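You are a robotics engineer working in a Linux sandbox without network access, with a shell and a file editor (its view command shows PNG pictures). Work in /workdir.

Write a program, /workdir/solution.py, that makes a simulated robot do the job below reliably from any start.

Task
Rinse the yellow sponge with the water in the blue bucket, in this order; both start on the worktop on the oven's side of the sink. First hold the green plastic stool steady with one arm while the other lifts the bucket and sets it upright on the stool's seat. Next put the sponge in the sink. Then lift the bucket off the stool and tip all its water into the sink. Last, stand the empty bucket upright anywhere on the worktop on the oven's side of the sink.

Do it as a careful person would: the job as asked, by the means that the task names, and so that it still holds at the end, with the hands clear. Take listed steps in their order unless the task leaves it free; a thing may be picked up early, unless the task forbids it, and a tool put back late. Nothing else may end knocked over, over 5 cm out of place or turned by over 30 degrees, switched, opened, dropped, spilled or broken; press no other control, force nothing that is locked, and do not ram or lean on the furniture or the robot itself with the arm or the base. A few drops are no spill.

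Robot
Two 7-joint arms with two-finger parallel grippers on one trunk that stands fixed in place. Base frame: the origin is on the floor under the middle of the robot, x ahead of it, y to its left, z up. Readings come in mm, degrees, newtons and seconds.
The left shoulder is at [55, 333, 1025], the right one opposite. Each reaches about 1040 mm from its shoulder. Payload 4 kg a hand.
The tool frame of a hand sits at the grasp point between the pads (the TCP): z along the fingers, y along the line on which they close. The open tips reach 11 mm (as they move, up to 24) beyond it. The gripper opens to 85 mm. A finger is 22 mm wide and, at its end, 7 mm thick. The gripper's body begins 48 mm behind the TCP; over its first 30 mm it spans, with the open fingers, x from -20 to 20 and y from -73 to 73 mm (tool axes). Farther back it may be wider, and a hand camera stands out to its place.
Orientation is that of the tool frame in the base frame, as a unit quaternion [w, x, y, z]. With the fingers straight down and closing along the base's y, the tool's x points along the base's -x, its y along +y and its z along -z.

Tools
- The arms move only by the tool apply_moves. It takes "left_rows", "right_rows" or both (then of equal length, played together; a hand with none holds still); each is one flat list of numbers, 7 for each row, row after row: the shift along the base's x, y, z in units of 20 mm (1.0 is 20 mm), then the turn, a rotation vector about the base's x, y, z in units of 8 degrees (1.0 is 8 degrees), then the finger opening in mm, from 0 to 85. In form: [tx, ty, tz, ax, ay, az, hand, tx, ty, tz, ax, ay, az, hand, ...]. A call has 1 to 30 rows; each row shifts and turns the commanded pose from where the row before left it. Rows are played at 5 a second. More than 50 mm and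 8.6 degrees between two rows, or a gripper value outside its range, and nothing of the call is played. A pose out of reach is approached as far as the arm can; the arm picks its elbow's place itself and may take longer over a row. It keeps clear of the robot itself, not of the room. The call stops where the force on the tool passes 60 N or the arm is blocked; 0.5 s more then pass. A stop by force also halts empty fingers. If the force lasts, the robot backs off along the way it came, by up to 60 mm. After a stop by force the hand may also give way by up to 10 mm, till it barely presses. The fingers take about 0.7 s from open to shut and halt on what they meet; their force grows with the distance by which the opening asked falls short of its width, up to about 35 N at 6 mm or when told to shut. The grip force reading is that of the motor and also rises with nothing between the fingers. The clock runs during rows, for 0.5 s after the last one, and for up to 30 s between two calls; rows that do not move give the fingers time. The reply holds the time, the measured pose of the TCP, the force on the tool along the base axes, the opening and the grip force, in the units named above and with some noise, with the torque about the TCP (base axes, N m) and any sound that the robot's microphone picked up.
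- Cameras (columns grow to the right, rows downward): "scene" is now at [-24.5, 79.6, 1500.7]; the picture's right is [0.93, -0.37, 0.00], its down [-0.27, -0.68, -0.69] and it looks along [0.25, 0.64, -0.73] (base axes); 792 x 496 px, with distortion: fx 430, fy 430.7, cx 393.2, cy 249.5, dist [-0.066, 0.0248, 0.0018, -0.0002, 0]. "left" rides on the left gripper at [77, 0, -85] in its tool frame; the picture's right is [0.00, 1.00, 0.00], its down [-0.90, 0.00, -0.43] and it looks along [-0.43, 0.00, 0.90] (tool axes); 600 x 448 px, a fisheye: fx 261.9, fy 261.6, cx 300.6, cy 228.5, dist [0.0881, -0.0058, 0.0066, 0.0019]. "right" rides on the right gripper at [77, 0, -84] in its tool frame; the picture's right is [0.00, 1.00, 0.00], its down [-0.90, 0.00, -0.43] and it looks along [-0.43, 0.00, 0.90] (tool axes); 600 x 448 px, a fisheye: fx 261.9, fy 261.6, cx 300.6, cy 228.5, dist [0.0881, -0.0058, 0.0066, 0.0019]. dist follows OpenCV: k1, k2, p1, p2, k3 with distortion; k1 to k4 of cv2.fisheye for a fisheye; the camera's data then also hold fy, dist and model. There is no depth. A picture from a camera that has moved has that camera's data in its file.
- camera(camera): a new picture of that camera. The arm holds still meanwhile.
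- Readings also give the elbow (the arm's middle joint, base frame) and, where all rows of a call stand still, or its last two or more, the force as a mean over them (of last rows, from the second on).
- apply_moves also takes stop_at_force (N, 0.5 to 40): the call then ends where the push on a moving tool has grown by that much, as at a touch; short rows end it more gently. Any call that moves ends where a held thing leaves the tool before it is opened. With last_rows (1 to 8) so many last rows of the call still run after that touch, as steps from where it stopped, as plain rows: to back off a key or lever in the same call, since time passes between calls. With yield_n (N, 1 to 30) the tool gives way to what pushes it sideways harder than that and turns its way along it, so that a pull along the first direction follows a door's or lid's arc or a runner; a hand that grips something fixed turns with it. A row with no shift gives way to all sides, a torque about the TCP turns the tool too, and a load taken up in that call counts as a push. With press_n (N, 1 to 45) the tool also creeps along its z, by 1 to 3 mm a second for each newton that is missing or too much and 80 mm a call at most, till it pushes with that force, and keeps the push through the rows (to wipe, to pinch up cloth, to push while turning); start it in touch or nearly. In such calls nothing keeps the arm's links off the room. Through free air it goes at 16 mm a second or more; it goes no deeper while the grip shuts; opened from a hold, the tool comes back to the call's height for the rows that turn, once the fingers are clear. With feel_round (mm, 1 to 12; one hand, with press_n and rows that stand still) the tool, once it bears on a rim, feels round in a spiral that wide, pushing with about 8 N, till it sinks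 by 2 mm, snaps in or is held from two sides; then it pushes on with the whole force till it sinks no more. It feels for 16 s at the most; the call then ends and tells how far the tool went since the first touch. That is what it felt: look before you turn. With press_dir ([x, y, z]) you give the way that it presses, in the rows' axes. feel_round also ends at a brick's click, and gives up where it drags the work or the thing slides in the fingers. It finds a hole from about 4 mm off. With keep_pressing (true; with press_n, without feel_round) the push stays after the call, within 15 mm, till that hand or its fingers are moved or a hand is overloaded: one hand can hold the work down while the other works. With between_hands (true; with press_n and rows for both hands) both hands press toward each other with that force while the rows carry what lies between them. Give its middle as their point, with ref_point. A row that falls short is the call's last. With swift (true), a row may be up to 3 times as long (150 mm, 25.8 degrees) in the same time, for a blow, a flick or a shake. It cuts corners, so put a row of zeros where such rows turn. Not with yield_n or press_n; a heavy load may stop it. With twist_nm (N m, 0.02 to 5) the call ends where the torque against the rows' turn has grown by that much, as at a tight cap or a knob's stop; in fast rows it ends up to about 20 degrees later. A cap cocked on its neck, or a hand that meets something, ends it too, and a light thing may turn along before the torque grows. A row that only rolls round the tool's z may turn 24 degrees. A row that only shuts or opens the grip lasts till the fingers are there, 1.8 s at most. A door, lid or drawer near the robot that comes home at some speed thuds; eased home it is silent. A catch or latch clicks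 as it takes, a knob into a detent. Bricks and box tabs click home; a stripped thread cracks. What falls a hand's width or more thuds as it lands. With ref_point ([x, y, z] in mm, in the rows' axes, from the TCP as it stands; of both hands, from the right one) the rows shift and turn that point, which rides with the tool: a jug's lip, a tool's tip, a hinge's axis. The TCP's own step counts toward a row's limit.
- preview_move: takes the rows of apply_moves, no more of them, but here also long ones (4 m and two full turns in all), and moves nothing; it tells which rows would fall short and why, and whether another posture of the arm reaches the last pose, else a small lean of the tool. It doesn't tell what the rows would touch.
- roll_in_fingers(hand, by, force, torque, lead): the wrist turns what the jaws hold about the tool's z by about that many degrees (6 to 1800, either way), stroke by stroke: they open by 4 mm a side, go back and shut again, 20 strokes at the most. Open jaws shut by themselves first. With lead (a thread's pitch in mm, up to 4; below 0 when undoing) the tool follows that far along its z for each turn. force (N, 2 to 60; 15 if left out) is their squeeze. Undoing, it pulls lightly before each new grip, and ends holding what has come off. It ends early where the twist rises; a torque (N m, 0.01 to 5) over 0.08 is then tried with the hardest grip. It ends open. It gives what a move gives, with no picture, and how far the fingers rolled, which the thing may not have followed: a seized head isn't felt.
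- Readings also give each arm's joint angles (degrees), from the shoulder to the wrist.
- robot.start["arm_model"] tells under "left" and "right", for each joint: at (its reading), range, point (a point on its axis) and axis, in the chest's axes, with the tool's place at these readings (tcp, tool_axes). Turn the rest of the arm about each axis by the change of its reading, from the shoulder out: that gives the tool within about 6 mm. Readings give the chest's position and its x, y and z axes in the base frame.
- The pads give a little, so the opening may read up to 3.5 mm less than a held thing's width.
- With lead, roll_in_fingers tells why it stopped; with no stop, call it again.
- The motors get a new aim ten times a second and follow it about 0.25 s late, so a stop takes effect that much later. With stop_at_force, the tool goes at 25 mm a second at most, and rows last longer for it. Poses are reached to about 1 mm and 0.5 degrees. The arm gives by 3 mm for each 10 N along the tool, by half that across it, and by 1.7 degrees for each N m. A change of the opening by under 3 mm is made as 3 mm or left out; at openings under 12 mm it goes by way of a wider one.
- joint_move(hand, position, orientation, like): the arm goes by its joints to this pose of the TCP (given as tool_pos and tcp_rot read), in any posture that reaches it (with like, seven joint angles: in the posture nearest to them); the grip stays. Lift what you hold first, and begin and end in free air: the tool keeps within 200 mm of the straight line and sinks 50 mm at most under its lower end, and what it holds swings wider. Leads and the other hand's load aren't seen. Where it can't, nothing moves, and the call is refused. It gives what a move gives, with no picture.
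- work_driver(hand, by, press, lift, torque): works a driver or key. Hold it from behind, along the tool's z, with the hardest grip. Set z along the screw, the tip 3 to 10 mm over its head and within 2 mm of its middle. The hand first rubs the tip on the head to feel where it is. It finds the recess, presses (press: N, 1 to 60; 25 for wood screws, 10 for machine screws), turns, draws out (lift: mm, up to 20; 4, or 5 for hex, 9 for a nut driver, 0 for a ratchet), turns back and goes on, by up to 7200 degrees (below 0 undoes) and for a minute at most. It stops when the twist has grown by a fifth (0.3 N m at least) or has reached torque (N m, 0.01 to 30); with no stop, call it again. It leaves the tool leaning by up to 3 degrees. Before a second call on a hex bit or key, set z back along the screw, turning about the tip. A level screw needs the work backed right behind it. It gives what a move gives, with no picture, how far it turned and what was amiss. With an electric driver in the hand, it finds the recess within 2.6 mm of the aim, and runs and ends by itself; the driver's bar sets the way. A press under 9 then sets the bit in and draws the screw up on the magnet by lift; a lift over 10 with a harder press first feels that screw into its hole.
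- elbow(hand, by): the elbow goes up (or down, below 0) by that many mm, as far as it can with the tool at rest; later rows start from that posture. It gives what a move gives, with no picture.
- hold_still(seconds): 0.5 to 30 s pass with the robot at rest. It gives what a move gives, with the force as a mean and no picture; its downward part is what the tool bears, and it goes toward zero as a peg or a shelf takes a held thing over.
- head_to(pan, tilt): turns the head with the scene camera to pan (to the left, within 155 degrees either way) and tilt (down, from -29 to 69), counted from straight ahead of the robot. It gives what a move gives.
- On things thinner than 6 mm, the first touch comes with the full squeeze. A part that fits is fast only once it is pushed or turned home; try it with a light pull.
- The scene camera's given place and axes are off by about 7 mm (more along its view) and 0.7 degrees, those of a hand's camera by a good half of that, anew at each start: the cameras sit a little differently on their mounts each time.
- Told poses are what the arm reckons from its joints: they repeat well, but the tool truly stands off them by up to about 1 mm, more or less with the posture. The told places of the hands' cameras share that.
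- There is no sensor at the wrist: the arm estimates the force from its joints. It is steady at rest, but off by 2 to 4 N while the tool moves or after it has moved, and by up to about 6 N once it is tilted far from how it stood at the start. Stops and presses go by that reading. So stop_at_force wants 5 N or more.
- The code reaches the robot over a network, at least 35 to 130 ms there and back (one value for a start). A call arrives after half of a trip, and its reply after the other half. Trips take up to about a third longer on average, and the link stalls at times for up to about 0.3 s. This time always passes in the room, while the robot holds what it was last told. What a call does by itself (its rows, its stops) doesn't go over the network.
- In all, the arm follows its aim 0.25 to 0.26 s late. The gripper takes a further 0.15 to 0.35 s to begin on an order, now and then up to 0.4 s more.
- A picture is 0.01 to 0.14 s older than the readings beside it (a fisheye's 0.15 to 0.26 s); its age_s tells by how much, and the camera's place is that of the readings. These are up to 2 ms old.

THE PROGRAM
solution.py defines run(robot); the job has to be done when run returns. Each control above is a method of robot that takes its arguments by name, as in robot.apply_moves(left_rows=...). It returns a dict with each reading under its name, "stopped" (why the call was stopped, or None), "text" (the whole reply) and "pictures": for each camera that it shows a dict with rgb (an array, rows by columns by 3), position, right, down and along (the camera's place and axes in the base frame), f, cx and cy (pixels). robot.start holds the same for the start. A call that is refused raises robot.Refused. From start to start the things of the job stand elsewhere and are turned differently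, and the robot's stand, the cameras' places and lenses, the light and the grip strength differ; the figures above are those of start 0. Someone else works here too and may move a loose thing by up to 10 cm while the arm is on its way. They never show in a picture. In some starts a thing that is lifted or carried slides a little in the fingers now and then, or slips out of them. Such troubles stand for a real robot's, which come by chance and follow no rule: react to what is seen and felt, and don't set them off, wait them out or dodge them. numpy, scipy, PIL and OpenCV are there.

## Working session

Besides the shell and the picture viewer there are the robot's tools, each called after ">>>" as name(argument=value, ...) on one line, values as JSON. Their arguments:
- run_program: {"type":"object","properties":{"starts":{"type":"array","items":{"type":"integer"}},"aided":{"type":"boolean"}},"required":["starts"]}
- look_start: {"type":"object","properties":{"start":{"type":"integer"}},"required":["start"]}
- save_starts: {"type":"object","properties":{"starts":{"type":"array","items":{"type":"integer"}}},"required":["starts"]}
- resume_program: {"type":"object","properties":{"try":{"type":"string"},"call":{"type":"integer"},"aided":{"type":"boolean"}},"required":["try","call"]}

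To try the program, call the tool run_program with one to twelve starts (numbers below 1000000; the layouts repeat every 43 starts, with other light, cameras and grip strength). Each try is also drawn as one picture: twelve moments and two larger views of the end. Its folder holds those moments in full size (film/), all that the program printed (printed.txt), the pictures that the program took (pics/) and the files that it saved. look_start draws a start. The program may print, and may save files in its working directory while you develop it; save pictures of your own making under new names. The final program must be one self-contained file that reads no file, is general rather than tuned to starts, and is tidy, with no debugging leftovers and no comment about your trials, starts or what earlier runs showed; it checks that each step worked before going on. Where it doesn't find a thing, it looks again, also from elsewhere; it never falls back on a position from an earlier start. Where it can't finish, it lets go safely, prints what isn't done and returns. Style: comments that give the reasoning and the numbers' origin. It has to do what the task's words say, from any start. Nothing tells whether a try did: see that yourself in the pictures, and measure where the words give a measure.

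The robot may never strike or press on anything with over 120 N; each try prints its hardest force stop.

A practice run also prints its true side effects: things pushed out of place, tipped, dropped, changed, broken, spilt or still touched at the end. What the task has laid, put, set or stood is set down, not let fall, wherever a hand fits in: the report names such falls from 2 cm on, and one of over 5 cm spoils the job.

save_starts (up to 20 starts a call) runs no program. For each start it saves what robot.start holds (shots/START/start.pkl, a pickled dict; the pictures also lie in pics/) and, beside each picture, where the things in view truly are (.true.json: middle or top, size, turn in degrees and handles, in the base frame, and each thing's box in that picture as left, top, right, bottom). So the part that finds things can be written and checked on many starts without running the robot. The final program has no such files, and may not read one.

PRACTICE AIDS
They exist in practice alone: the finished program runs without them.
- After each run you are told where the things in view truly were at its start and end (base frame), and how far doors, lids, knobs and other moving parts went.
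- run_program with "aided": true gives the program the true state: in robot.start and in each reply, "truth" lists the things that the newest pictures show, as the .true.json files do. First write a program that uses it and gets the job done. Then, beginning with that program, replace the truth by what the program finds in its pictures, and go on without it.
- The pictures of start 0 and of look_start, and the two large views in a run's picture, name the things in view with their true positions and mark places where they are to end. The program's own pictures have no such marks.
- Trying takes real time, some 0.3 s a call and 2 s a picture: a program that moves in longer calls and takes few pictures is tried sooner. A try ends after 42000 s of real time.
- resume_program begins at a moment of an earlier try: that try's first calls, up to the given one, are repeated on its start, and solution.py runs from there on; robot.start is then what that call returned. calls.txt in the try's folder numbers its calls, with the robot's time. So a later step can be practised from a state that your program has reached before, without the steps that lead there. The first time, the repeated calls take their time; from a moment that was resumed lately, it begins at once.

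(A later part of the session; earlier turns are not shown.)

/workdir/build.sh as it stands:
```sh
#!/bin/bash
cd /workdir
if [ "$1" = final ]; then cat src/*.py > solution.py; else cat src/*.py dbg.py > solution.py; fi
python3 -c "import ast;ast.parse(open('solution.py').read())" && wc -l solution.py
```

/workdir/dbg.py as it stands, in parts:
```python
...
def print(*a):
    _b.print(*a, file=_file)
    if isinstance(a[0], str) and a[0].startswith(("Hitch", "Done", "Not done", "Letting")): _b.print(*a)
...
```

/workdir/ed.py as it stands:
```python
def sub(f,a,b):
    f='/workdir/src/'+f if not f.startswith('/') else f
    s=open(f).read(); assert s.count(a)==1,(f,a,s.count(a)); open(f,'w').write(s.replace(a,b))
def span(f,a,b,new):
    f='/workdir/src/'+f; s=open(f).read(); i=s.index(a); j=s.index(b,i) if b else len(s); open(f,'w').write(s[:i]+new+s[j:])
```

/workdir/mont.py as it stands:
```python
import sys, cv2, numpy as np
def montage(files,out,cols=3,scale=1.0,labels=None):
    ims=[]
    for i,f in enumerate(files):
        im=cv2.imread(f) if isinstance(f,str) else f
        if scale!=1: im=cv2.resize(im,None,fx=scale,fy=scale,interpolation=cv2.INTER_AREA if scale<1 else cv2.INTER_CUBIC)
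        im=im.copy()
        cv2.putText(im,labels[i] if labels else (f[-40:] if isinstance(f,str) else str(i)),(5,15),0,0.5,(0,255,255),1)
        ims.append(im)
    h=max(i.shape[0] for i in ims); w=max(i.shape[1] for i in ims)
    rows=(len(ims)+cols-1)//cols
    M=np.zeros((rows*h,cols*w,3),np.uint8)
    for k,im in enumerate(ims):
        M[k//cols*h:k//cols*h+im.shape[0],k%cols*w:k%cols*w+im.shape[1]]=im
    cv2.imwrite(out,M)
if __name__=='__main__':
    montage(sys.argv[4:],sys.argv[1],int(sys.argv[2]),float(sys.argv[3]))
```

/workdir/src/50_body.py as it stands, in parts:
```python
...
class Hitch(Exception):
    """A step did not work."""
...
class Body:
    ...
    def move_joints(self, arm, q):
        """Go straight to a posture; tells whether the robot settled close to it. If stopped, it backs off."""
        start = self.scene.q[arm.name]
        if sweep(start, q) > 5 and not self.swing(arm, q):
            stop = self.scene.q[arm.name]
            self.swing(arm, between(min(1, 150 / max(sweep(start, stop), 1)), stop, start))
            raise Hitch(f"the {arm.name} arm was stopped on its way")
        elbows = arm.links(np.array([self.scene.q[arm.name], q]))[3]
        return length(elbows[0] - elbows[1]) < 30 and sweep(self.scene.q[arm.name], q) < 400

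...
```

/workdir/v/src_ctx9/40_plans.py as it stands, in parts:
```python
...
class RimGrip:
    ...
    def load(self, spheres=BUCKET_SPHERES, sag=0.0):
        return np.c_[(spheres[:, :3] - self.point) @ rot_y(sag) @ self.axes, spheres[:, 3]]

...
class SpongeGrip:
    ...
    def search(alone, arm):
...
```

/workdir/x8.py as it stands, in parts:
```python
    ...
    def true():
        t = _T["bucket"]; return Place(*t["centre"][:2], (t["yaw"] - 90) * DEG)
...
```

View /workdir/v/empty.png

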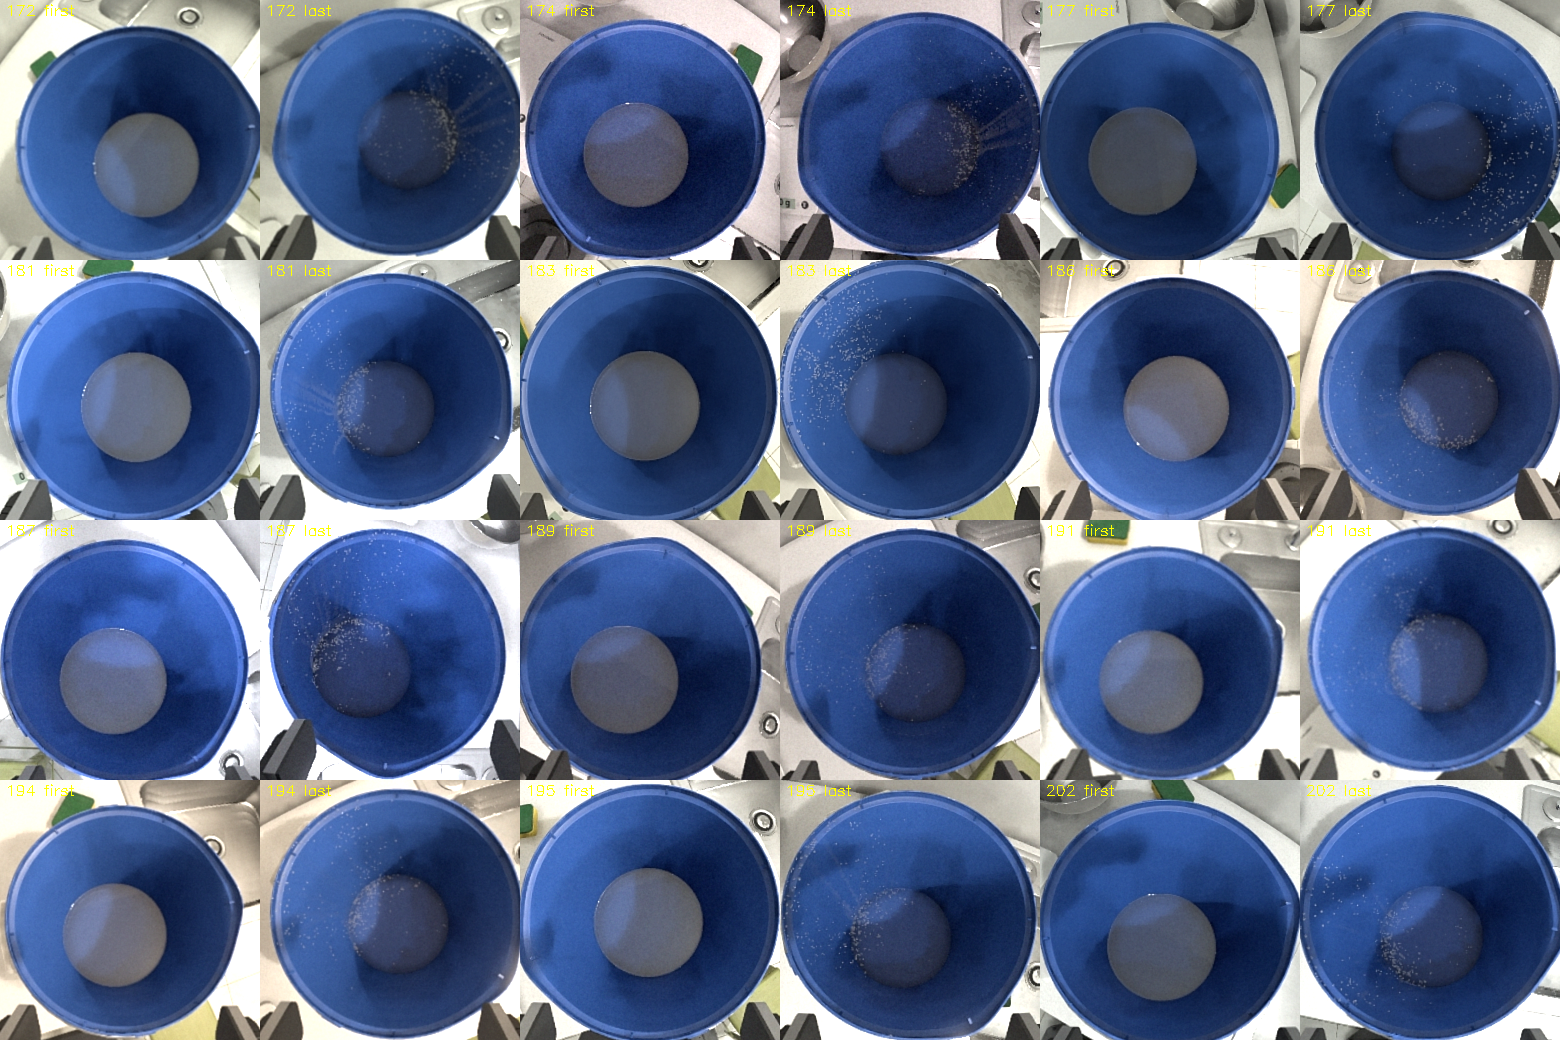

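```bash
cd /workdir && python3 - <<'E'
import glob,re,json
f=glob.glob('shots/0/**/*.true.json',recursive=True)
for g in f:
    for t in json.load(open(g)):
        if isinstance(t,dict) and t['name']=='bucket': print(t)
for f in sorted(glob.glob('runs/033*/log.txt')):
    L=open(f).read().split('\n')
    j=[i for i,l in enumerate(L) if '== pour' in l][-1]; i=[i for i,l in enumerate(L[:j]) if '== lift' in l][-1]
    out=[];last=0
    for l in L[i:j]:
        m=re.search(r'#(\d+)  weight (\S+) .* w (\S+)',l)
        if m:
            n=int(m.group(1)); out.append(('| ' if n!=last+1 else '')+m.group(2)+('(w%s)'%m.group(3) if n!=last+1 else '')); last=n
    print(f[-11:-8],' '.join(out))
E
```

```text
172 | 11.4(w9.6) | 13.5(w9.6) | 13.1(w11.2) | 10.7(w12.4) | 10.3(w12.4) 10.2 | 6.2(w12.8) 5.2 4.6 4.1 4.1 | 5.6(w12.4) 5.6 | 5.4(w12.4) 5.4
174 | 14.9(w7.6) | 16.7(w7.9) | 17.4(w8.2) | 16.1(w8.2) | 15.0(w8.2) 14.9 | 11.4(w7.9) 10.6 10.5 | 9.9(w7.9) 9.9 | 10.1(w7.9) 10.0
177 | 13.7(w7.9) | 15.6(w8.4) | 15.2(w8.9) | 10.0(w8.4) | 10.1(w8.4) 9.7 9.7 | 7.8(w8.9) 6.9 6.5 6.3 6.2 | 5.4(w8.4) 5.4 | 5.4(w8.4) 5.4
181 | 12.4(w8.7) | 11.0(w8.7) | 11.3(w12.0) | 10.4(w12.0) | 7.1(w12.0) 7.0 | 5.5(w11.7) 4.2 3.3 3.1 3.0 | -0.3(w11.7) -0.2 | 0.7(w11.7) 0.7
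183 | 11.6(w9.2) | 12.1(w9.2) | 10.8(w12.8) | 8.1(w12.8) | 6.2(w12.4) 5.4 5.4 | 3.5(w12.4) 3.0 3.0 | 1.0(w13.2) 0.8 0.8 | 1.9(w13.2) 1.8
186 | 12.7(w7.5) | 12.4(w8.0) | 13.4(w10.0) | 12.0(w10.5) | 11.8(w11.2) 11.0 11.0 | 8.4(w10.0) 6.9 6.8 | 5.9(w10.0) 5.9 | 5.5(w10.0) 5.6
187 | 11.4(w8.4) | 8.4(w7.2) | 8.1(w7.2) | 8.9(w8.4) | 8.2(w9.1) 7.8 7.7 | 3.4(w9.1) 2.1 1.8 1.6 1.4 1.5 | -0.6(w9.1) -0.6 | 0.9(w9.1) 0.6 0.7
189 | 14.4(w9.2) | 13.9(w9.2) | 13.4(w13.2) | 12.9(w13.2) | 8.9(w12.8) 8.6 8.7 | 4.7(w12.0) 4.8 | 3.4(w12.0) 3.5 | 4.6(w12.0) 4.6
191 | 12.3(w8.4) | 11.4(w8.8) | 12.0(w9.7) | 12.4(w9.7) | 11.2(w9.7) 12.0 | 8.9(w9.7) 7.8 7.4 7.3 | 5.6(w9.7) 5.6 | 5.8(w9.7) 5.8
194 | 14.0(w7.6) | 11.7(w7.9) | 12.0(w7.9) | 11.4(w7.9) | 8.5(w7.9) 7.9 7.5 7.4 | 4.5(w7.9) 4.2 4.0 4.0 | 4.6(w7.9) 4.6 | 5.5(w7.9) 5.4
195 | 13.7(w6.7) | 14.1(w6.7) | 12.2(w6.7) | 15.1(w6.7) | 12.6(w6.7) 12.5 | 8.9(w6.7) 8.0 7.8 7.7 | 7.8(w6.7) 7.7 | 8.6(w6.7) 8.6
202 | 12.8(w6.8) | 11.0(w6.8) | 9.9(w6.8) | 7.6(w6.8) | 8.5(w6.8) 6.8 6.5 6.3 6.2 | 2.5(w6.8) 1.8 1.6 1.6 | 0.1(w6.8) 0.1 | 0.5(w6.8) 0.5
```

```bash
cd /workdir && python3 - <<'E'
from ed import *
sub('50_body.py','''            stop = self.scene.q[arm.name]
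''','''            stop, reason = self.scene.q[arm.name], self.readings["stopped"]
''')
sub('50_body.py','''raise Hitch(f"the {arm.name} arm was stopped on its way")''','''raise Hitch(f"a move was {reason}")''')
E
./build.sh final; export OMP_NUM_THREADS=1; python3 -c "import solution"; awk 'length>120' solution.py; grep -n -i -E "trial|truth|debug|open\(|pickle|start [0-9]|practice|run [0-9]|TODO|layout" solution.py; grep -n "print(" solution.py
python3 - <<'E'
import ast,re
s=open('/workdir/solution.py').read(); t=ast.parse(s)
names=[n.name for n in ast.walk(t) if isinstance(n,(ast.FunctionDef,ast.ClassDef))]+[x.id for n in t.body if isinstance(n,ast.Assign) for tt in n.targets for x in ast.walk(tt) if isinstance(x,ast.Name)]
print('unused:',[n for n in set(names) if len(re.findall(r'\b'+n+r'\b',s))<2])
E
cp solution.py v/final_ctx10a.py
```

```text
2213 solution.py
1850:                print("Not done: " + "; ".join(text for text, _ in steps[index:]) + ".")
1852:        print("Done.")
1862:                print(f"Hitch: {hitch}.")
1912:            print(f"Hitch in letting go: {hitch}.")
unused: []
```

>>> run_program(starts=[218,219,221,223,225,228,231,236,242,244,250,256])

```text
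start 218: the program ran to its end; ended at 346 s after 148 calls; force stops 0; side effects: none; picture: runs/034_start218/film.png
truly, at the start (base frame, mm): plastic stool middle [579.0, 255.0, 225.0], turned -9.0 degrees; bucket middle [208.0, 747.0, 1042.0], turned -84.0 degrees; green stool seat top [579.0, 255.0, 450.0], turned -9.0 degrees; sponge middle [110.0, 963.0, 926.0]; sink bowl inside top [672.0, 793.0, 740.0], turned 0.0 degrees; sink bowl middle [672.0, 794.0, 752.0], turned 0.0 degrees; left baking unit worktop top [44.0, 788.0, 910.0], turned 0.0 degrees; bucket handle middle [76.0, 733.0, 1148.0], turned to 93.0 degrees (shut 93.0, open -93.0)
truly, at the end (base frame, mm): plastic stool middle [582.0, 248.0, 225.0], turned -12.0 degrees; bucket middle [243.0, 711.0, 1042.0], turned -92.0 degrees; green stool seat top [582.0, 248.0, 450.0], turned -12.0 degrees; sink bowl inside top [672.0, 793.0, 740.0], turned 0.0 degrees; sink bowl middle [672.0, 794.0, 752.0], turned 0.0 degrees; left baking unit worktop top [44.0, 788.0, 910.0], turned 0.0 degrees; bucket handle middle [111.0, 715.0, 1148.0], turned to 93.0 degrees (shut 93.0, open -93.0)
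truly, parts that move: bucket handle turns from 93 (shut) to -93 (open) degrees: 93 at the start, 76.1 to 93 on the way, 93 at the end; left baking unit sink cupboard door turns from 0 (shut) to 94 (open) degrees: 0 at the start, 0 to 0 on the way, 0 at the end; tap spout turns from 0 (shut) to 60 (open) degrees: 0 at the start, 0 to 0 on the way, 0 at the end; right baking unit sink cupboard door turns from 0 (shut) to 94 (open) degrees: 0 at the start, 0 to 0 on the way, 0 at the end; tap lever turns from 0 (shut) to 40 (open) degrees: -0 at the start, -0 to -0 on the way, -0 at the end; top baking unit drawer slides from 0 (shut) to 475 (open) mm: 0 at the start, 0 to 0 on the way, 0 at the end; second baking unit drawer slides from 0 (shut) to 475 (open) mm: 0 at the start, 0 to 0 on the way, 0 at the end
Done.

start 219: the program ran to its end; ended at 627 s after 233 calls; force stops 0; side effects: none; picture: runs/034_start219/film.png
truly, at the start (base frame, mm): plastic stool middle [263.0, -449.0, 225.0], turned 65.0 degrees; bucket middle [713.0, -150.0, 1042.0], turned 65.0 degrees; green stool seat top [263.0, -449.0, 450.0], turned 65.0 degrees; sink bowl inside top [843.0, -622.0, 740.0], turned -90.0 degrees; sink bowl middle [845.0, -622.0, 752.0], turned -90.0 degrees; left baking unit worktop top [838.0, 7.0, 910.0], turned -90.0 degrees; kitchen scale tare button middle [662.0, 145.0, 929.0], slid to -0.0 (shut 0.0, open 2.0)
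truly, at the end (base frame, mm): plastic stool middle [275.0, -446.0, 225.0], turned 72.0 degrees; bucket middle [699.0, -200.0, 1042.0], turned 24.0 degrees; green stool seat top [275.0, -446.0, 450.0], turned 72.0 degrees; sink bowl middle [845.0, -622.0, 752.0], turned -90.0 degrees; left baking unit worktop top [838.0, 7.0, 910.0], turned -90.0 degrees; left baking unit sink cupboard door middle [577.0, -428.0, 443.0], turned to 0.0 degrees (shut 0.0, open 94.0)
truly, parts that move: kitchen scale tare button slides from 0 (shut) to 2 (open) mm: -0 at the start, -0 to -0 on the way, -0 at the end; bucket handle turns from 93 (shut) to -93 (open) degrees: 93 at the start, 81 to 93 on the way, 93 at the end; left baking unit sink cupboard door turns from 0 (shut) to 94 (open) degrees: 0 at the start, 0 to 0 on the way, 0 at the end; right baking unit sink cupboard door turns from 0 (shut) to 94 (open) degrees: 0 at the start, 0 to 0 on the way, 0 at the end; tap spout turns from 0 (shut) to 60 (open) degrees: 0 at the start, 0 to 0 on the way, 0 at the end; tap lever turns from 0 (shut) to 40 (open) degrees: -0 at the start, -0 to -0 on the way, -0 at the end; top baking unit drawer slides from 0 (shut) to 475 (open) mm: 0 at the start, 0 to 0 on the way, 0 at the end; second baking unit drawer slides from 0 (shut) to 475 (open) mm: 0 at the start, 0 to 0 on the way, 0 at the end
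Hitch: no route leads to the stool.
Done.

start 221: the program ran to its end; ended at 424 s after 170 calls; force stops 0; side effects: none; picture: runs/034_start221/film.png
truly, at the start (base frame, mm): plastic stool middle [434.0, 242.0, 225.0], turned -26.0 degrees; bucket middle [226.0, 676.0, 1042.0], turned 144.0 degrees; green stool seat top [434.0, 242.0, 450.0], turned -26.0 degrees; sponge middle [69.0, 1009.0, 926.0]; sink bowl inside top [672.0, 843.0, 740.0], turned 0.0 degrees; sink bowl middle [672.0, 844.0, 752.0], turned 0.0 degrees; left baking unit worktop top [44.0, 838.0, 910.0], turned 0.0 degrees; bucket handle middle [304.0, 784.0, 1148.0], turned to 93.0 degrees (shut 93.0, open -93.0)
truly, at the end (base frame, mm): plastic stool middle [435.0, 240.0, 225.0], turned -26.0 degrees; bucket middle [245.0, 815.0, 1042.0], turned -154.0 degrees; green stool seat top [435.0, 240.0, 450.0], turned -26.0 degrees; sink bowl inside top [672.0, 843.0, 740.0], turned 0.0 degrees; sink bowl middle [672.0, 844.0, 752.0], turned 0.0 degrees; left baking unit worktop top [44.0, 838.0, 910.0], turned 0.0 degrees; bucket handle middle [188.0, 935.0, 1148.0], turned to 93.0 degrees (shut 93.0, open -93.0)
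truly, parts that move: bucket handle turns from 93 (shut) to -93 (open) degrees: 93 at the start, 77.4 to 93 on the way, 93 at the end; left baking unit sink cupboard door turns from 0 (shut) to 94 (open) degrees: 0 at the start, 0 to 0 on the way, 0 at the end; tap spout turns from 0 (shut) to 60 (open) degrees: 0 at the start, 0 to 0 on the way, 0 at the end; kitchen scale tare button slides from 0 (shut) to 2 (open) mm: -0 at the start, -0 to -0 on the way, -0 at the end; top baking unit drawer slides from 0 (shut) to 475 (open) mm: 0 at the start, 0 to 0 on the way, 0 at the end; second baking unit drawer slides from 0 (shut) to 475 (open) mm: 0 at the start, 0 to 0 on the way, 0 at the end
Done.

start 223: the program ran to its end; ended at 741 s after 255 calls; force stops 0; side effects: none; picture: runs/034_start223/film.png
truly, at the start (base frame, mm): plastic stool middle [34.0, 665.0, 225.0], turned -102.0 degrees; bucket middle [528.0, 772.0, 1042.0], turned 81.0 degrees; green stool seat top [34.0, 665.0, 450.0], turned -102.0 degrees; sponge middle [765.0, 857.0, 926.0]; sink bowl inside top [543.0, 278.0, 740.0], turned -90.0 degrees; sink bowl middle [544.0, 278.0, 752.0], turned -90.0 degrees; left baking unit worktop top [538.0, 907.0, 910.0], turned -90.0 degrees; tap spout middle [700.0, 278.0, 1182.0], turned to 0.0 degrees (shut 0.0, open 60.0); pastry brush middle [410.0, -270.0, 916.0], turned -178.0 degrees
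truly, at the end (base frame, mm): plastic stool middle [35.0, 670.0, 225.0], turned -102.0 degrees; bucket middle [536.0, 722.0, 1042.0], turned 74.0 degrees; green stool seat top [35.0, 670.0, 450.0], turned -102.0 degrees; sink bowl inside top [543.0, 278.0, 740.0], turned -90.0 degrees; sink bowl middle [544.0, 278.0, 752.0], turned -90.0 degrees; left baking unit sink cupboard door middle [277.0, 472.0, 443.0], turned to 0.0 degrees (shut 0.0, open 94.0)
truly, parts that move: tap spout turns from 0 (shut) to 60 (open) degrees: 0 at the start, 0 to 0 on the way, 0 at the end; bucket handle turns from 93 (shut) to -93 (open) degrees: 93 at the start, 77.6 to 93 on the way, 93 at the end; kitchen scale tare button slides from 0 (shut) to 2 (open) mm: -0 at the start, -0 to -0 on the way, -0 at the end; top baking unit drawer slides from 0 (shut) to 475 (open) mm: 0 at the start, 0 to 0 on the way, 0 at the end; second baking unit drawer slides from 0 (shut) to 475 (open) mm: 0 at the start, 0 to 0 on the way, 0 at the end; left baking unit sink cupboard door turns from 0 (shut) to 94 (open) degrees: 0 at the start, 0 to 0 on the way, 0 at the end; right baking unit sink cupboard door turns from 0 (shut) to 94 (open) degrees: 0 at the start, 0 to 0 on the way, 0 at the end; tap lever turns from 0 (shut) to 40 (open) degrees: -0 at the start, -0 to -0 on the way, -0 at the end
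Done.

start 225: the program ran to its end; ended at 398 s after 165 calls; force stops 0; side effects: none; picture: runs/034_start225/film.png
truly, at the start (base frame, mm): plastic stool middle [479.0, -85.0, 225.0], turned 148.0 degrees; bucket middle [494.0, 385.0, 1042.0], turned -136.0 degrees; green stool seat top [479.0, -85.0, 450.0], turned 148.0 degrees; sponge middle [812.0, 600.0, 926.0]; sink bowl inside top [895.0, 227.0, 740.0], turned -45.0 degrees; sink bowl middle [896.0, 228.0, 752.0], turned -45.0 degrees; left baking unit worktop top [447.0, 668.0, 910.0], turned -45.0 degrees; bucket handle middle [401.0, 480.0, 1148.0], turned to 93.0 degrees (shut 93.0, open -93.0); kitchen scale tare button middle [259.0, 553.0, 929.0], slid to -0.0 (shut 0.0, open 2.0); kitchen scale middle [281.0, 653.0, 919.0], turned -45.0 degrees
truly, at the end (base frame, mm): plastic stool middle [477.0, -89.0, 225.0], turned 149.0 degrees; bucket middle [494.0, 430.0, 1042.0], turned -135.0 degrees; green stool seat top [477.0, -89.0, 450.0], turned 149.0 degrees; sink bowl inside top [895.0, 227.0, 740.0], turned -45.0 degrees; sink bowl middle [896.0, 228.0, 752.0], turned -45.0 degrees; left baking unit worktop top [447.0, 668.0, 910.0], turned -45.0 degrees; bucket handle middle [400.0, 523.0, 1148.0], turned to 93.0 degrees (shut 93.0, open -93.0)
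truly, parts that move: bucket handle turns from 93 (shut) to -93 (open) degrees: 93 at the start, 86.7 to 93 on the way, 93 at the end; kitchen scale tare button slides from 0 (shut) to 2 (open) mm: -0 at the start, -0 to -0 on the way, -0 at the end; left baking unit sink cupboard door turns from 0 (shut) to 94 (open) degrees: 0 at the start, 0 to 0 on the way, 0 at the end; right baking unit sink cupboard door turns from 0 (shut) to 94 (open) degrees: 0 at the start, 0 to 0 on the way, 0 at the end; tap spout turns from 0 (shut) to 60 (open) degrees: 0 at the start, 0 to 0 on the way, 0 at the end; tap lever turns from 0 (shut) to 40 (open) degrees: -0 at the start, -0 to -0 on the way, -0 at the end; top baking unit drawer slides from 0 (shut) to 475 (open) mm: 0 at the start, 0 to 0 on the way, 0 at the end; second baking unit drawer slides from 0 (shut) to 475 (open) mm: 0 at the start, 0 to 0 on the way, 0 at the end
Done.

start 228: the program ran to its end; ended at 716 s after 252 calls; force stops 0; side effects: none; picture: runs/034_start228/film.png
truly, at the start (base frame, mm): plastic stool middle [5.0, 676.0, 225.0], turned 150.0 degrees; bucket middle [429.0, 812.0, 1042.0], turned -139.0 degrees; green stool seat top [5.0, 676.0, 450.0], turned 150.0 degrees; sponge middle [773.0, 894.0, 926.0]; sink bowl inside top [593.0, 328.0, 740.0], turned -90.0 degrees; sink bowl middle [595.0, 328.0, 752.0], turned -90.0 degrees; pastry brush middle [460.0, -220.0, 916.0], turned -178.0 degrees; bucket handle middle [342.0, 912.0, 1148.0], turned to 93.0 degrees (shut 93.0, open -93.0); tap spout middle [750.0, 328.0, 1182.0], turned to 0.0 degrees (shut 0.0, open 60.0); washing-up liquid middle [800.0, -170.0, 1022.0], turned -90.0 degrees; oil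 pot middle [420.0, -330.0, 933.0], turned 90.0 degrees
truly, at the end (base frame, mm): plastic stool middle [2.0, 664.0, 225.0], turned 147.0 degrees; bucket middle [470.0, 774.0, 1042.0], turned 175.0 degrees; green stool seat top [2.0, 664.0, 450.0], turned 147.0 degrees; sink bowl inside top [593.0, 328.0, 740.0], turned -90.0 degrees; sink bowl middle [595.0, 328.0, 752.0], turned -90.0 degrees; left baking unit sink cupboard door middle [327.0, 522.0, 443.0], turned to 0.0 degrees (shut 0.0, open 94.0)
truly, parts that move: bucket handle turns from 93 (shut) to -93 (open) degrees: 93 at the start, 75.6 to 93 on the way, 93 at the end; tap spout turns from 0 (shut) to 60 (open) degrees: 0 at the start, 0 to 0 on the way, 0 at the end; kitchen scale tare button slides from 0 (shut) to 2 (open) mm: -0 at the start, -0 to -0 on the way, -0 at the end; left baking unit sink cupboard door turns from 0 (shut) to 94 (open) degrees: 0 at the start, 0 to 0 on the way, 0 at the end; tap lever turns from 0 (shut) to 40 (open) degrees: -0 at the start, -0 to -0 on the way, -0 at the end; right baking unit sink cupboard door turns from 0 (shut) to 94 (open) degrees: 0 at the start, 0 to 0 on the way, 0 at the end; top baking unit drawer slides from 0 (shut) to 475 (open) mm: 0 at the start, 0 to 0 on the way, 0 at the end; bottom deck oven temperature dial turns from 0 (shut) to 270 (open) degrees: -0 at the start, -0 to -0 on the way, -0 at the end
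Hitch: no route leads to the stool.
Hitch: no route leads to the stool.
Done.

start 231: the program ran to its end; ended at 351 s after 144 calls; force stops 0; side effects: none; picture: runs/034_start231/film.png
truly, at the start (base frame, mm): plastic stool middle [418.0, -204.0, 225.0], turned -112.0 degrees; bucket middle [413.0, 404.0, 1042.0], turned -136.0 degrees; green stool seat top [418.0, -204.0, 450.0], turned -112.0 degrees; sponge middle [709.0, 513.0, 926.0]; sink bowl inside top [895.0, 227.0, 740.0], turned -45.0 degrees; sink bowl middle [896.0, 228.0, 752.0], turned -45.0 degrees; bucket handle middle [321.0, 500.0, 1148.0], turned to 93.0 degrees (shut 93.0, open -93.0); kitchen scale tare button middle [147.0, 564.0, 929.0], slid to -0.0 (shut 0.0, open 2.0)
truly, at the end (base frame, mm): plastic stool middle [415.0, -207.0, 225.0], turned -111.0 degrees; bucket middle [548.0, 492.0, 1042.0], turned 166.0 degrees; green stool seat top [415.0, -207.0, 450.0], turned -111.0 degrees; sink bowl inside top [895.0, 227.0, 740.0], turned -45.0 degrees; sink bowl middle [896.0, 228.0, 752.0], turned -45.0 degrees; left baking unit worktop top [447.0, 668.0, 910.0], turned -45.0 degrees; bucket handle middle [581.0, 621.0, 1148.0], turned to 93.0 degrees (shut 93.0, open -93.0)
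truly, parts that move: bucket handle turns from 93 (shut) to -93 (open) degrees: 93 at the start, 85.8 to 93 on the way, 93 at the end; kitchen scale tare button slides from 0 (shut) to 2 (open) mm: -0 at the start, -0 to -0 on the way, -0 at the end; left baking unit sink cupboard door turns from 0 (shut) to 94 (open) degrees: 0 at the start, 0 to 0 on the way, 0 at the end; right baking unit sink cupboard door turns from 0 (shut) to 94 (open) degrees: 0 at the start, 0 to 0 on the way, 0 at the end; tap spout turns from 0 (shut) to 60 (open) degrees: 0 at the start, 0 to 0 on the way, 0 at the end; top baking unit drawer slides from 0 (shut) to 475 (open) mm: 0 at the start, 0 to 0 on the way, 0 at the end; tap lever turns from 0 (shut) to 40 (open) degrees: -0 at the start, -0 to -0 on the way, -0 at the end
Done.

start 236: the simulator could not run this start; take another

start 242: the program ran to its end; ended at 613 s after 217 calls; force stops 0; side effects: none; picture: runs/034_start242/film.png
truly, at the start (base frame, mm): plastic stool middle [70.0, 570.0, 225.0], turned -132.0 degrees; bucket middle [515.0, 715.0, 1042.0], turned 170.0 degrees; green stool seat top [70.0, 570.0, 450.0], turned -132.0 degrees; sponge middle [765.0, 664.0, 926.0]; sink bowl inside top [593.0, 228.0, 740.0], turned -90.0 degrees; sink bowl middle [594.0, 228.0, 752.0], turned -90.0 degrees; tap spout middle [750.0, 228.0, 1182.0], turned to 0.0 degrees (shut 0.0, open 60.0); bucket handle middle [538.0, 846.0, 1148.0], turned to 93.0 degrees (shut 93.0, open -93.0); tap lever middle [828.0, 169.0, 982.0], turned to -0.0 degrees (shut 0.0, open 40.0)
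truly, at the end (base frame, mm): plastic stool middle [63.0, 570.0, 225.0], turned -133.0 degrees; bucket middle [447.0, 715.0, 1042.0], turned 171.0 degrees; green stool seat top [63.0, 570.0, 450.0], turned -133.0 degrees; sink bowl inside top [593.0, 228.0, 740.0], turned -90.0 degrees; sink bowl middle [594.0, 228.0, 752.0], turned -90.0 degrees; left baking unit sink cupboard door middle [327.0, 422.0, 443.0], turned to 0.0 degrees (shut 0.0, open 94.0)
truly, parts that move: tap spout turns from 0 (shut) to 60 (open) degrees: 0 at the start, 0 to 0 on the way, 0 at the end; bucket handle turns from 93 (shut) to -93 (open) degrees: 93 at the start, 72.8 to 93 on the way, 93 at the end; tap lever turns from 0 (shut) to 40 (open) degrees: -0 at the start, -0 to -0 on the way, -0 at the end; kitchen scale tare button slides from 0 (shut) to 2 (open) mm: -0 at the start, -0 to -0 on the way, -0 at the end; top baking unit drawer slides from 0 (shut) to 475 (open) mm: 0 at the start, 0 to 0 on the way, 0 at the end; second baking unit drawer slides from 0 (shut) to 475 (open) mm: 0 at the start, 0 to 0 on the way, 0 at the end; left baking unit sink cupboard door turns from 0 (shut) to 94 (open) degrees: 0 at the start, 0 to 0 on the way, 0 at the end; bottom deck oven temperature dial turns from 0 (shut) to 270 (open) degrees: -0 at the start, -0 to -0 on the way, -0 at the end
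Done.

start 244: the program ran to its end; ended at 405 s after 164 calls; force stops 0; side effects: none; picture: runs/034_start244/film.png
truly, at the start (base frame, mm): plastic stool middle [480.0, -177.0, 225.0], turned 141.0 degrees; bucket middle [741.0, -725.0, 1042.0], turned -93.0 degrees; green stool seat top [480.0, -177.0, 450.0], turned 141.0 degrees; sponge middle [528.0, -849.0, 926.0]; sink bowl inside top [128.0, -893.0, 740.0], turned 180.0 degrees; sink bowl middle [128.0, -894.0, 752.0], turned 180.0 degrees
truly, at the end (base frame, mm): plastic stool middle [478.0, -175.0, 225.0], turned 139.0 degrees; bucket middle [551.0, -779.0, 1042.0], turned -8.0 degrees; green stool seat top [478.0, -175.0, 450.0], turned 139.0 degrees; sponge middle [203.0, -828.0, 756.0]; sink bowl inside top [128.0, -893.0, 740.0], turned 180.0 degrees; sink bowl middle [128.0, -894.0, 752.0], turned 180.0 degrees; bucket handle middle [533.0, -910.0, 1148.0], turned to 93.0 degrees (shut 93.0, open -93.0)
truly, parts that move: bucket handle turns from 93 (shut) to -93 (open) degrees: 93 at the start, 81.4 to 93 on the way, 93 at the end; top deck oven temperature dial turns from 0 (shut) to 270 (open) degrees: -0 at the start, -0 to -0 on the way, -0 at the end; kitchen scale tare button slides from 0 (shut) to 2 (open) mm: -0 at the start, -0 to -0 on the way, -0 at the end; top baking unit drawer slides from 0 (shut) to 475 (open) mm: 0 at the start, 0 to 0 on the way, 0 at the end; second baking unit drawer slides from 0 (shut) to 475 (open) mm: 0 at the start, 0 to 0 on the way, 0 at the end; tap spout turns from 0 (shut) to 60 (open) degrees: 0 at the start, 0 to 0 on the way, 0 at the end; tap lever turns from 0 (shut) to 40 (open) degrees: -0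 at the start, -0 to -0 on the way, -0 at the end; left baking unit sink cupboard door turns from 0 (shut) to 94 (open) degrees: 0 at the start, 0 to 0 on the way, 0 at the end
Done.

start 250: the program ran to its end; ended at 387 s after 157 calls; force stops 0; side effects: none; picture: runs/034_start250/film.png
truly, at the start (base frame, mm): plastic stool middle [465.0, -143.0, 225.0], turned 83.0 degrees; bucket middle [619.0, 486.0, 1042.0], turned 128.0 degrees; green stool seat top [465.0, -143.0, 450.0], turned 83.0 degrees; sink bowl inside top [965.0, 227.0, 740.0], turned -45.0 degrees; sink bowl middle [966.0, 228.0, 752.0], turned -45.0 degrees; left baking unit worktop top [517.0, 668.0, 910.0], turned -45.0 degrees; kitchen scale tare button middle [328.0, 554.0, 929.0], slid to -0.0 (shut 0.0, open 2.0)
truly, at the end (base frame, mm): plastic stool middle [468.0, -147.0, 225.0], turned 80.0 degrees; bucket middle [583.0, 437.0, 1042.0], turned -103.0 degrees; green stool seat top [468.0, -147.0, 450.0], turned 80.0 degrees; sink bowl inside top [965.0, 227.0, 740.0], turned -45.0 degrees; sink bowl middle [966.0, 228.0, 752.0], turned -45.0 degrees; left baking unit worktop top [517.0, 668.0, 910.0], turned -45.0 degrees; bucket handle middle [454.0, 467.0, 1148.0], turned to 93.0 degrees (shut 93.0, open -93.0)
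truly, parts that move: kitchen scale tare button slides from 0 (shut) to 2 (open) mm: -0 at the start, -0 to -0 on the way, -0 at the end; bucket handle turns from 93 (shut) to -93 (open) degrees: 93 at the start, 79.2 to 93 on the way, 93 at the end; left baking unit sink cupboard door turns from 0 (shut) to 94 (open) degrees: 0 at the start, 0 to 0 on the way, 0 at the end; tap spout turns from 0 (shut) to 60 (open) degrees: 0 at the start, 0 to 0 on the way, 0 at the end; tap lever turns from 0 (shut) to 40 (open) degrees: -0 at the start, -0 to -0 on the way, -0 at the end; top baking unit drawer slides from 0 (shut) to 475 (open) mm: 0 at the start, 0 to 0 on the way, 0 at the end
Done.

start 256: the program ran to its end; ended at 541 s after 197 calls; force stops 0; side effects: none; picture: runs/034_start256/film.png
truly, at the start (base frame, mm): plastic stool middle [277.0, -419.0, 225.0], turned -93.0 degrees; bucket middle [624.0, -254.0, 1042.0], turned 58.0 degrees; green stool seat top [277.0, -419.0, 450.0], turned -93.0 degrees; sponge middle [920.0, -261.0, 926.0]; sink bowl inside top [793.0, -672.0, 740.0], turned -90.0 degrees; sink bowl middle [795.0, -672.0, 752.0], turned -90.0 degrees; left baking unit worktop top [788.0, -44.0, 910.0], turned -90.0 degrees; kitchen scale tare button middle [520.0, 95.0, 929.0], slid to -0.0 (shut 0.0, open 2.0); kitchen scale middle [606.0, 150.0, 919.0], turned -90.0 degrees
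truly, at the end (base frame, mm): plastic stool middle [274.0, -421.0, 225.0], turned -96.0 degrees; bucket middle [641.0, -234.0, 1042.0], turned 73.0 degrees; green stool seat top [274.0, -421.0, 450.0], turned -96.0 degrees; sink bowl inside top [793.0, -672.0, 740.0], turned -90.0 degrees; sink bowl middle [795.0, -672.0, 752.0], turned -90.0 degrees; left baking unit worktop top [788.0, -44.0, 910.0], turned -90.0 degrees; left baking unit sink cupboard door middle [527.0, -478.0, 443.0], turned to 0.0 degrees (shut 0.0, open 94.0)
truly, parts that move: kitchen scale tare button slides from 0 (shut) to 2 (open) mm: -0 at the start, -0 to -0 on the way, -0 at the end; bucket handle turns from 93 (shut) to -93 (open) degrees: 93 at the start, 77.6 to 93 on the way, 93 at the end; tap spout turns from 0 (shut) to 60 (open) degrees: 0 at the start, 0 to 0 on the way, 0 at the end; left baking unit sink cupboard door turns from 0 (shut) to 94 (open) degrees: 0 at the start, 0 to 0 on the way, 0 at the end; right baking unit sink cupboard door turns from 0 (shut) to 94 (open) degrees: 0 at the start, 0 to 0 on the way, 0 at the end; tap lever turns from 0 (shut) to 40 (open) degrees: -0 at the start, -0 to -0 on the way, -0 at the end; top baking unit drawer slides from 0 (shut) to 475 (open) mm: 0 at the start, 0 to 0 on the way, 0 at the end; second baking unit drawer slides from 0 (shut) to 475 (open) mm: 0 at the start, 0 to 0 on the way, 0 at the end
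Done.
```

```bash
cd /workdir
python3 - <<'E'
import glob,cv2,numpy as np
from mont import montage
ims=[];lab=[]
def blue(f):
    im=cv2.imread(f).astype(float); return (im[...,0]>1.45*im[...,2]+10)
def crop(f):
    m=blue(f); ys,xs=np.nonzero(cv2.morphologyEx(np.uint8(m),cv2.MORPH_OPEN,np.ones((9,9)))); cx,cy=int(np.median(xs)),int(np.median(ys))
    im=cv2.copyMakeBorder(cv2.imread(f),150,150,150,150,0)[cy+20:cy+280,cx+20:cx+280]
    return np.clip(im*1.7,0,255).astype(np.uint8)
for d in sorted(glob.glob('runs/034*')):
    if not glob.glob(d+'/film.png'): print(d, glob.glob(d+'/*')); continue
    fs=[f for f in sorted(glob.glob(d+'/pics/*.png')) if 'scene' not in f and '000_' not in f and blue(f).mean()>0.06]
    film=cv2.imread(d+'/film.png')[600:1000,:640]
    film[:170,:170]=cv2.resize(crop(fs[-1]),(170,170))
    ims.append(film); lab.append(d[-3:])
montage(ims,'v/ends.png',3,0.95,lab)
E
```

```text
runs/034_start236 ['runs/034_start236/solution.py', 'runs/034_start236/printed.txt', 'runs/034_start236/pics']
```

View /workdir/v/ends.png

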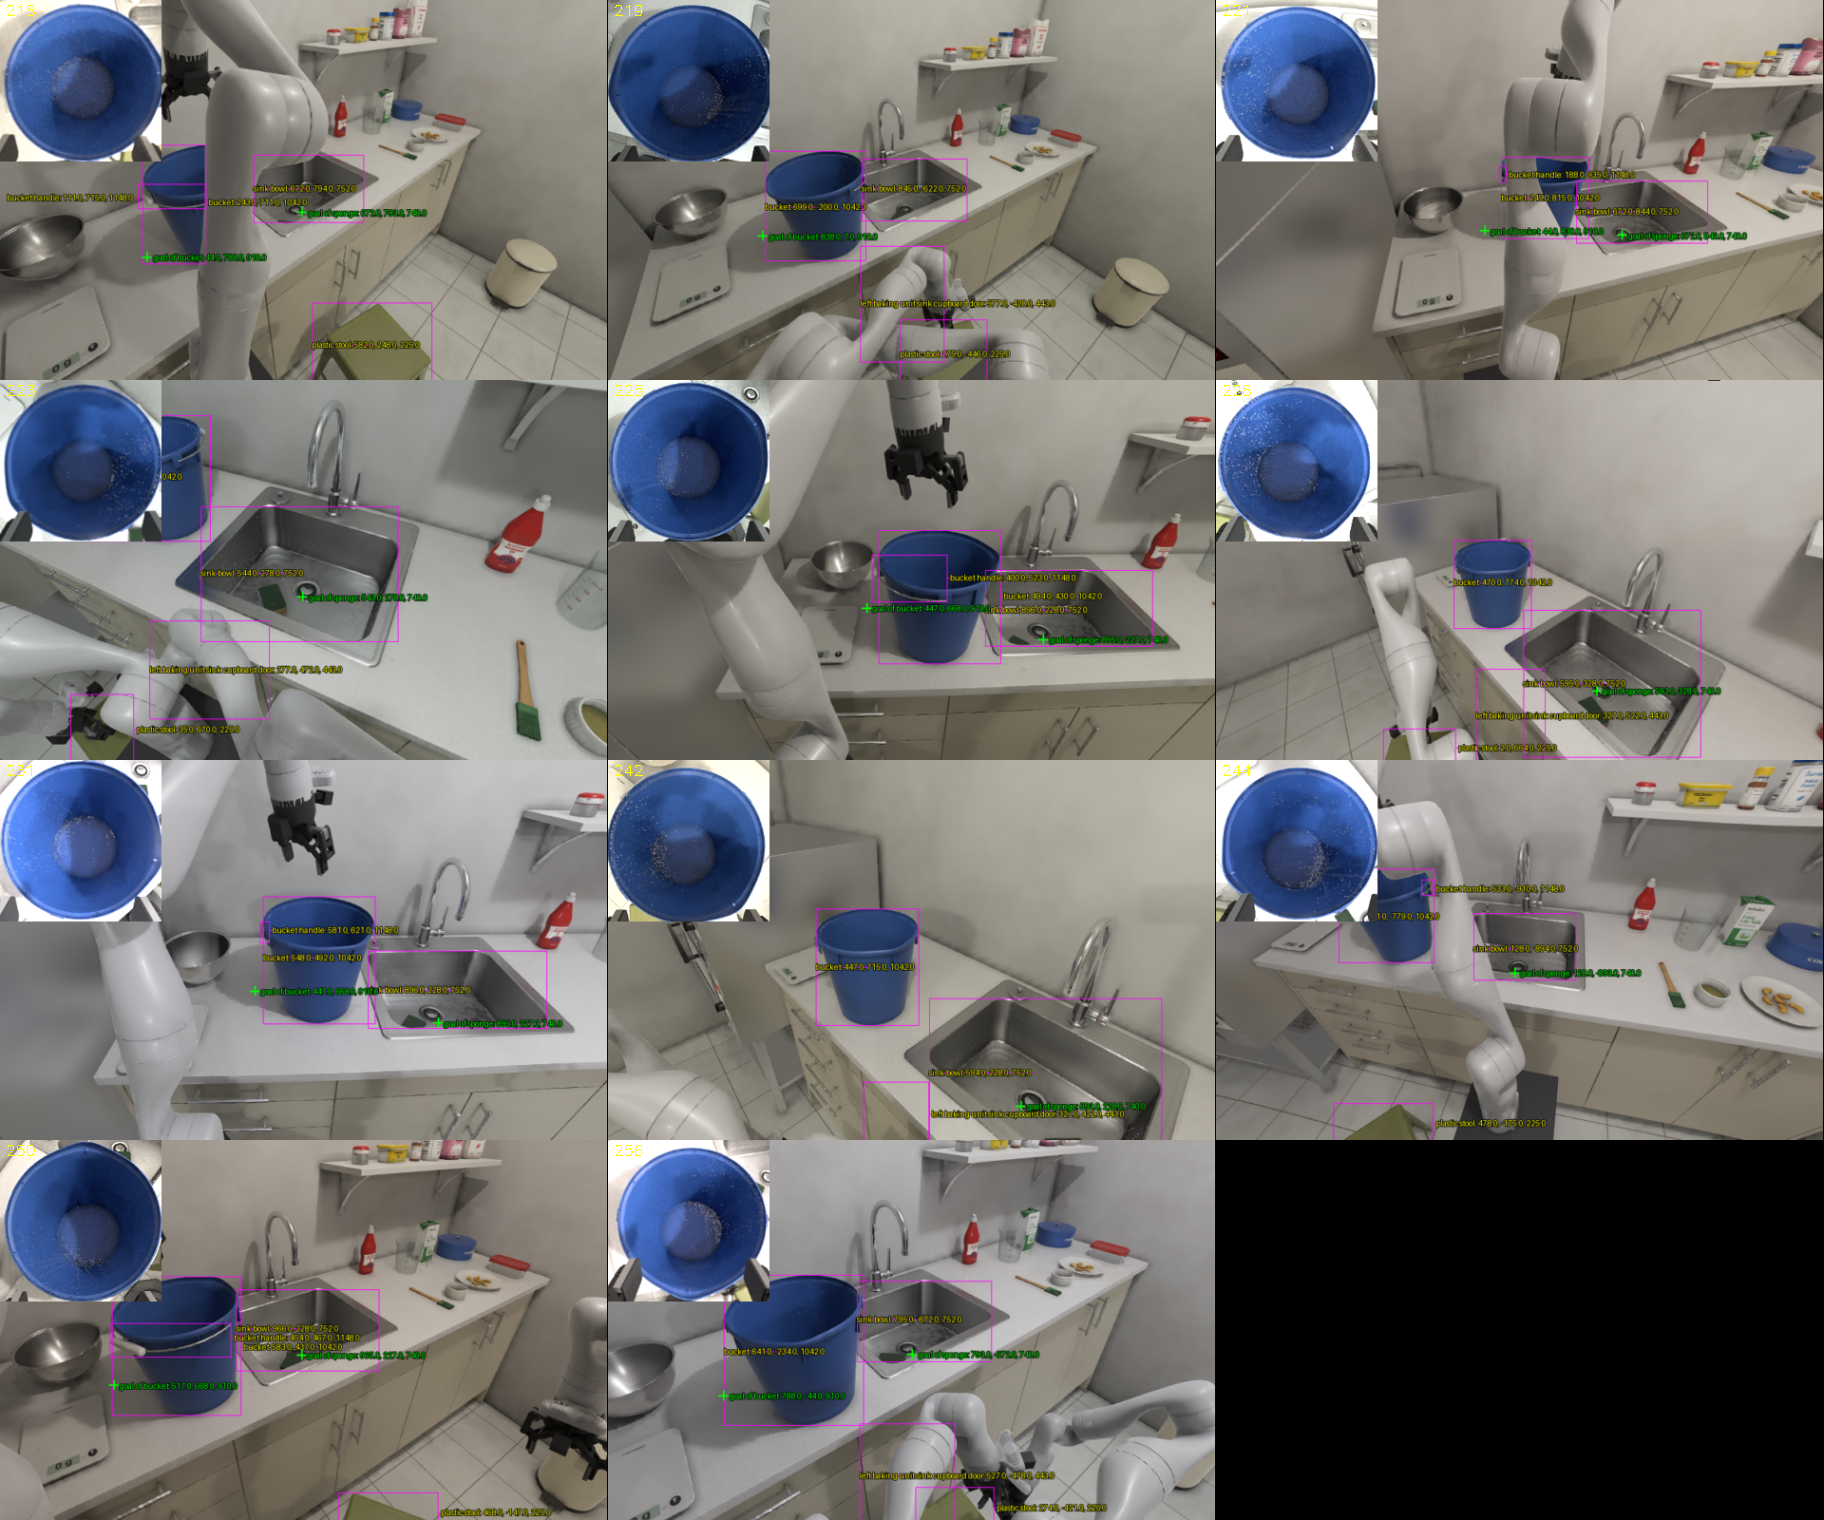

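```bash
cd /workdir && cat runs/034_start236/printed.txt; ls -la --time-style=full-iso runs/034_start236 runs/034_start236/pics | tail -40; python3 - <<'E'
import glob,cv2,json,numpy as np,re
from mont import montage
K={218:(672,793),219:(843,-622),221:(672,843),223:(543,278),225:(895,227),228:(593,328),231:(895,227),242:(593,228),244:(128,-893),250:(965,227),256:(793,-672)}
ims=[];lab=[]
for s,k in K.items():
    best=None
    for f in sorted(glob.glob(f'runs/034_start{s}/pics/*.json')):
        if 'scene' in f or 'true' in f or '000_' in f: continue
        j=json.load(open(f)); p=np.array(j['position']); a=np.array(j['along'])
        if a[2]>-0.3: continue
        h=p+a*(750-p[2])/a[2]; d=np.hypot(*(h[:2]-k))
        if best is None or d<best[0]: best=d,f
    ims.append(best[1][:-4]+'png'); lab.append('%d %s'%(s,best[1][-14:-5]))
montage(ims,'v/sp.png',4,0.65,lab)
E
```

```text
Hitch: a move was stopped (left hand): the held thing left the tool; the commanded pose is now the measured one.
runs/034_start236:
total 132
drwxr-xr-x   4 agent agent   4096 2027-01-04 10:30:47.967010495 +0000 .
drwxr-xr-x 107 agent agent   4096 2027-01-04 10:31:27.511011941 +0000 ..
drwxr-xr-x   2 agent agent   4096 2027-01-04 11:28:19.497885756 +0000 .link
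drwxr-xr-x   2 agent agent   4096 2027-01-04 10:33:46.993227843 +0000 pics
-rw-r--r--   1 agent agent    113 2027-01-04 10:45:04.635799442 +0000 printed.txt
-rw-r--r--   1 agent agent 111263 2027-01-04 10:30:47.646926673 +0000 solution.py

runs/034_start236/pics:
total 2596
drwxr-xr-x 2 agent agent   4096 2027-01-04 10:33:46.993227843 +0000 .
drwxr-xr-x 4 agent agent   4096 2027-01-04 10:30:47.967010495 +0000 ..
-rw-r--r-- 1 agent agent    269 1970-01-01 00:00:00.000000000 +0000 000_left.json
-rw-r--r-- 1 agent agent 321580 1970-01-01 00:00:00.000000000 +0000 000_left.png
-rw-r--r-- 1 agent agent    269 1970-01-01 00:00:00.000000000 +0000 000_right.json
-rw-r--r-- 1 agent agent 407871 1970-01-01 00:00:00.000000000 +0000 000_right.png
-rw-r--r-- 1 agent agent    272 1970-01-01 00:00:00.000000000 +0000 000_scene.json
-rw-r--r-- 1 agent agent 558933 1970-01-01 00:00:00.000000000 +0000 000_scene.png
-rw-r--r-- 1 agent agent    276 1970-01-01 00:00:00.000000000 +0000 004_left.json
-rw-r--r-- 1 agent agent 325204 1970-01-01 00:00:00.000000000 +0000 004_left.png
-rw-r--r-- 1 agent agent    267 1970-01-01 00:00:00.000000000 +0000 011_left.json
-rw-r--r-- 1 agent agent 338381 1970-01-01 00:00:00.000000000 +0000 011_left.png
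-rw-r--r-- 1 agent agent    268 1970-01-01 00:00:00.000000000 +0000 026_left.json
-rw-r--r-- 1 agent agent 338433 1970-01-01 00:00:00.000000000 +0000 026_left.png
-rw-r--r-- 1 agent agent    273 1970-01-01 00:00:00.000000000 +0000 038_left.json
-rw-r--r-- 1 agent agent 316546 1970-01-01 00:00:00.000000000 +0000 038_left.png
```

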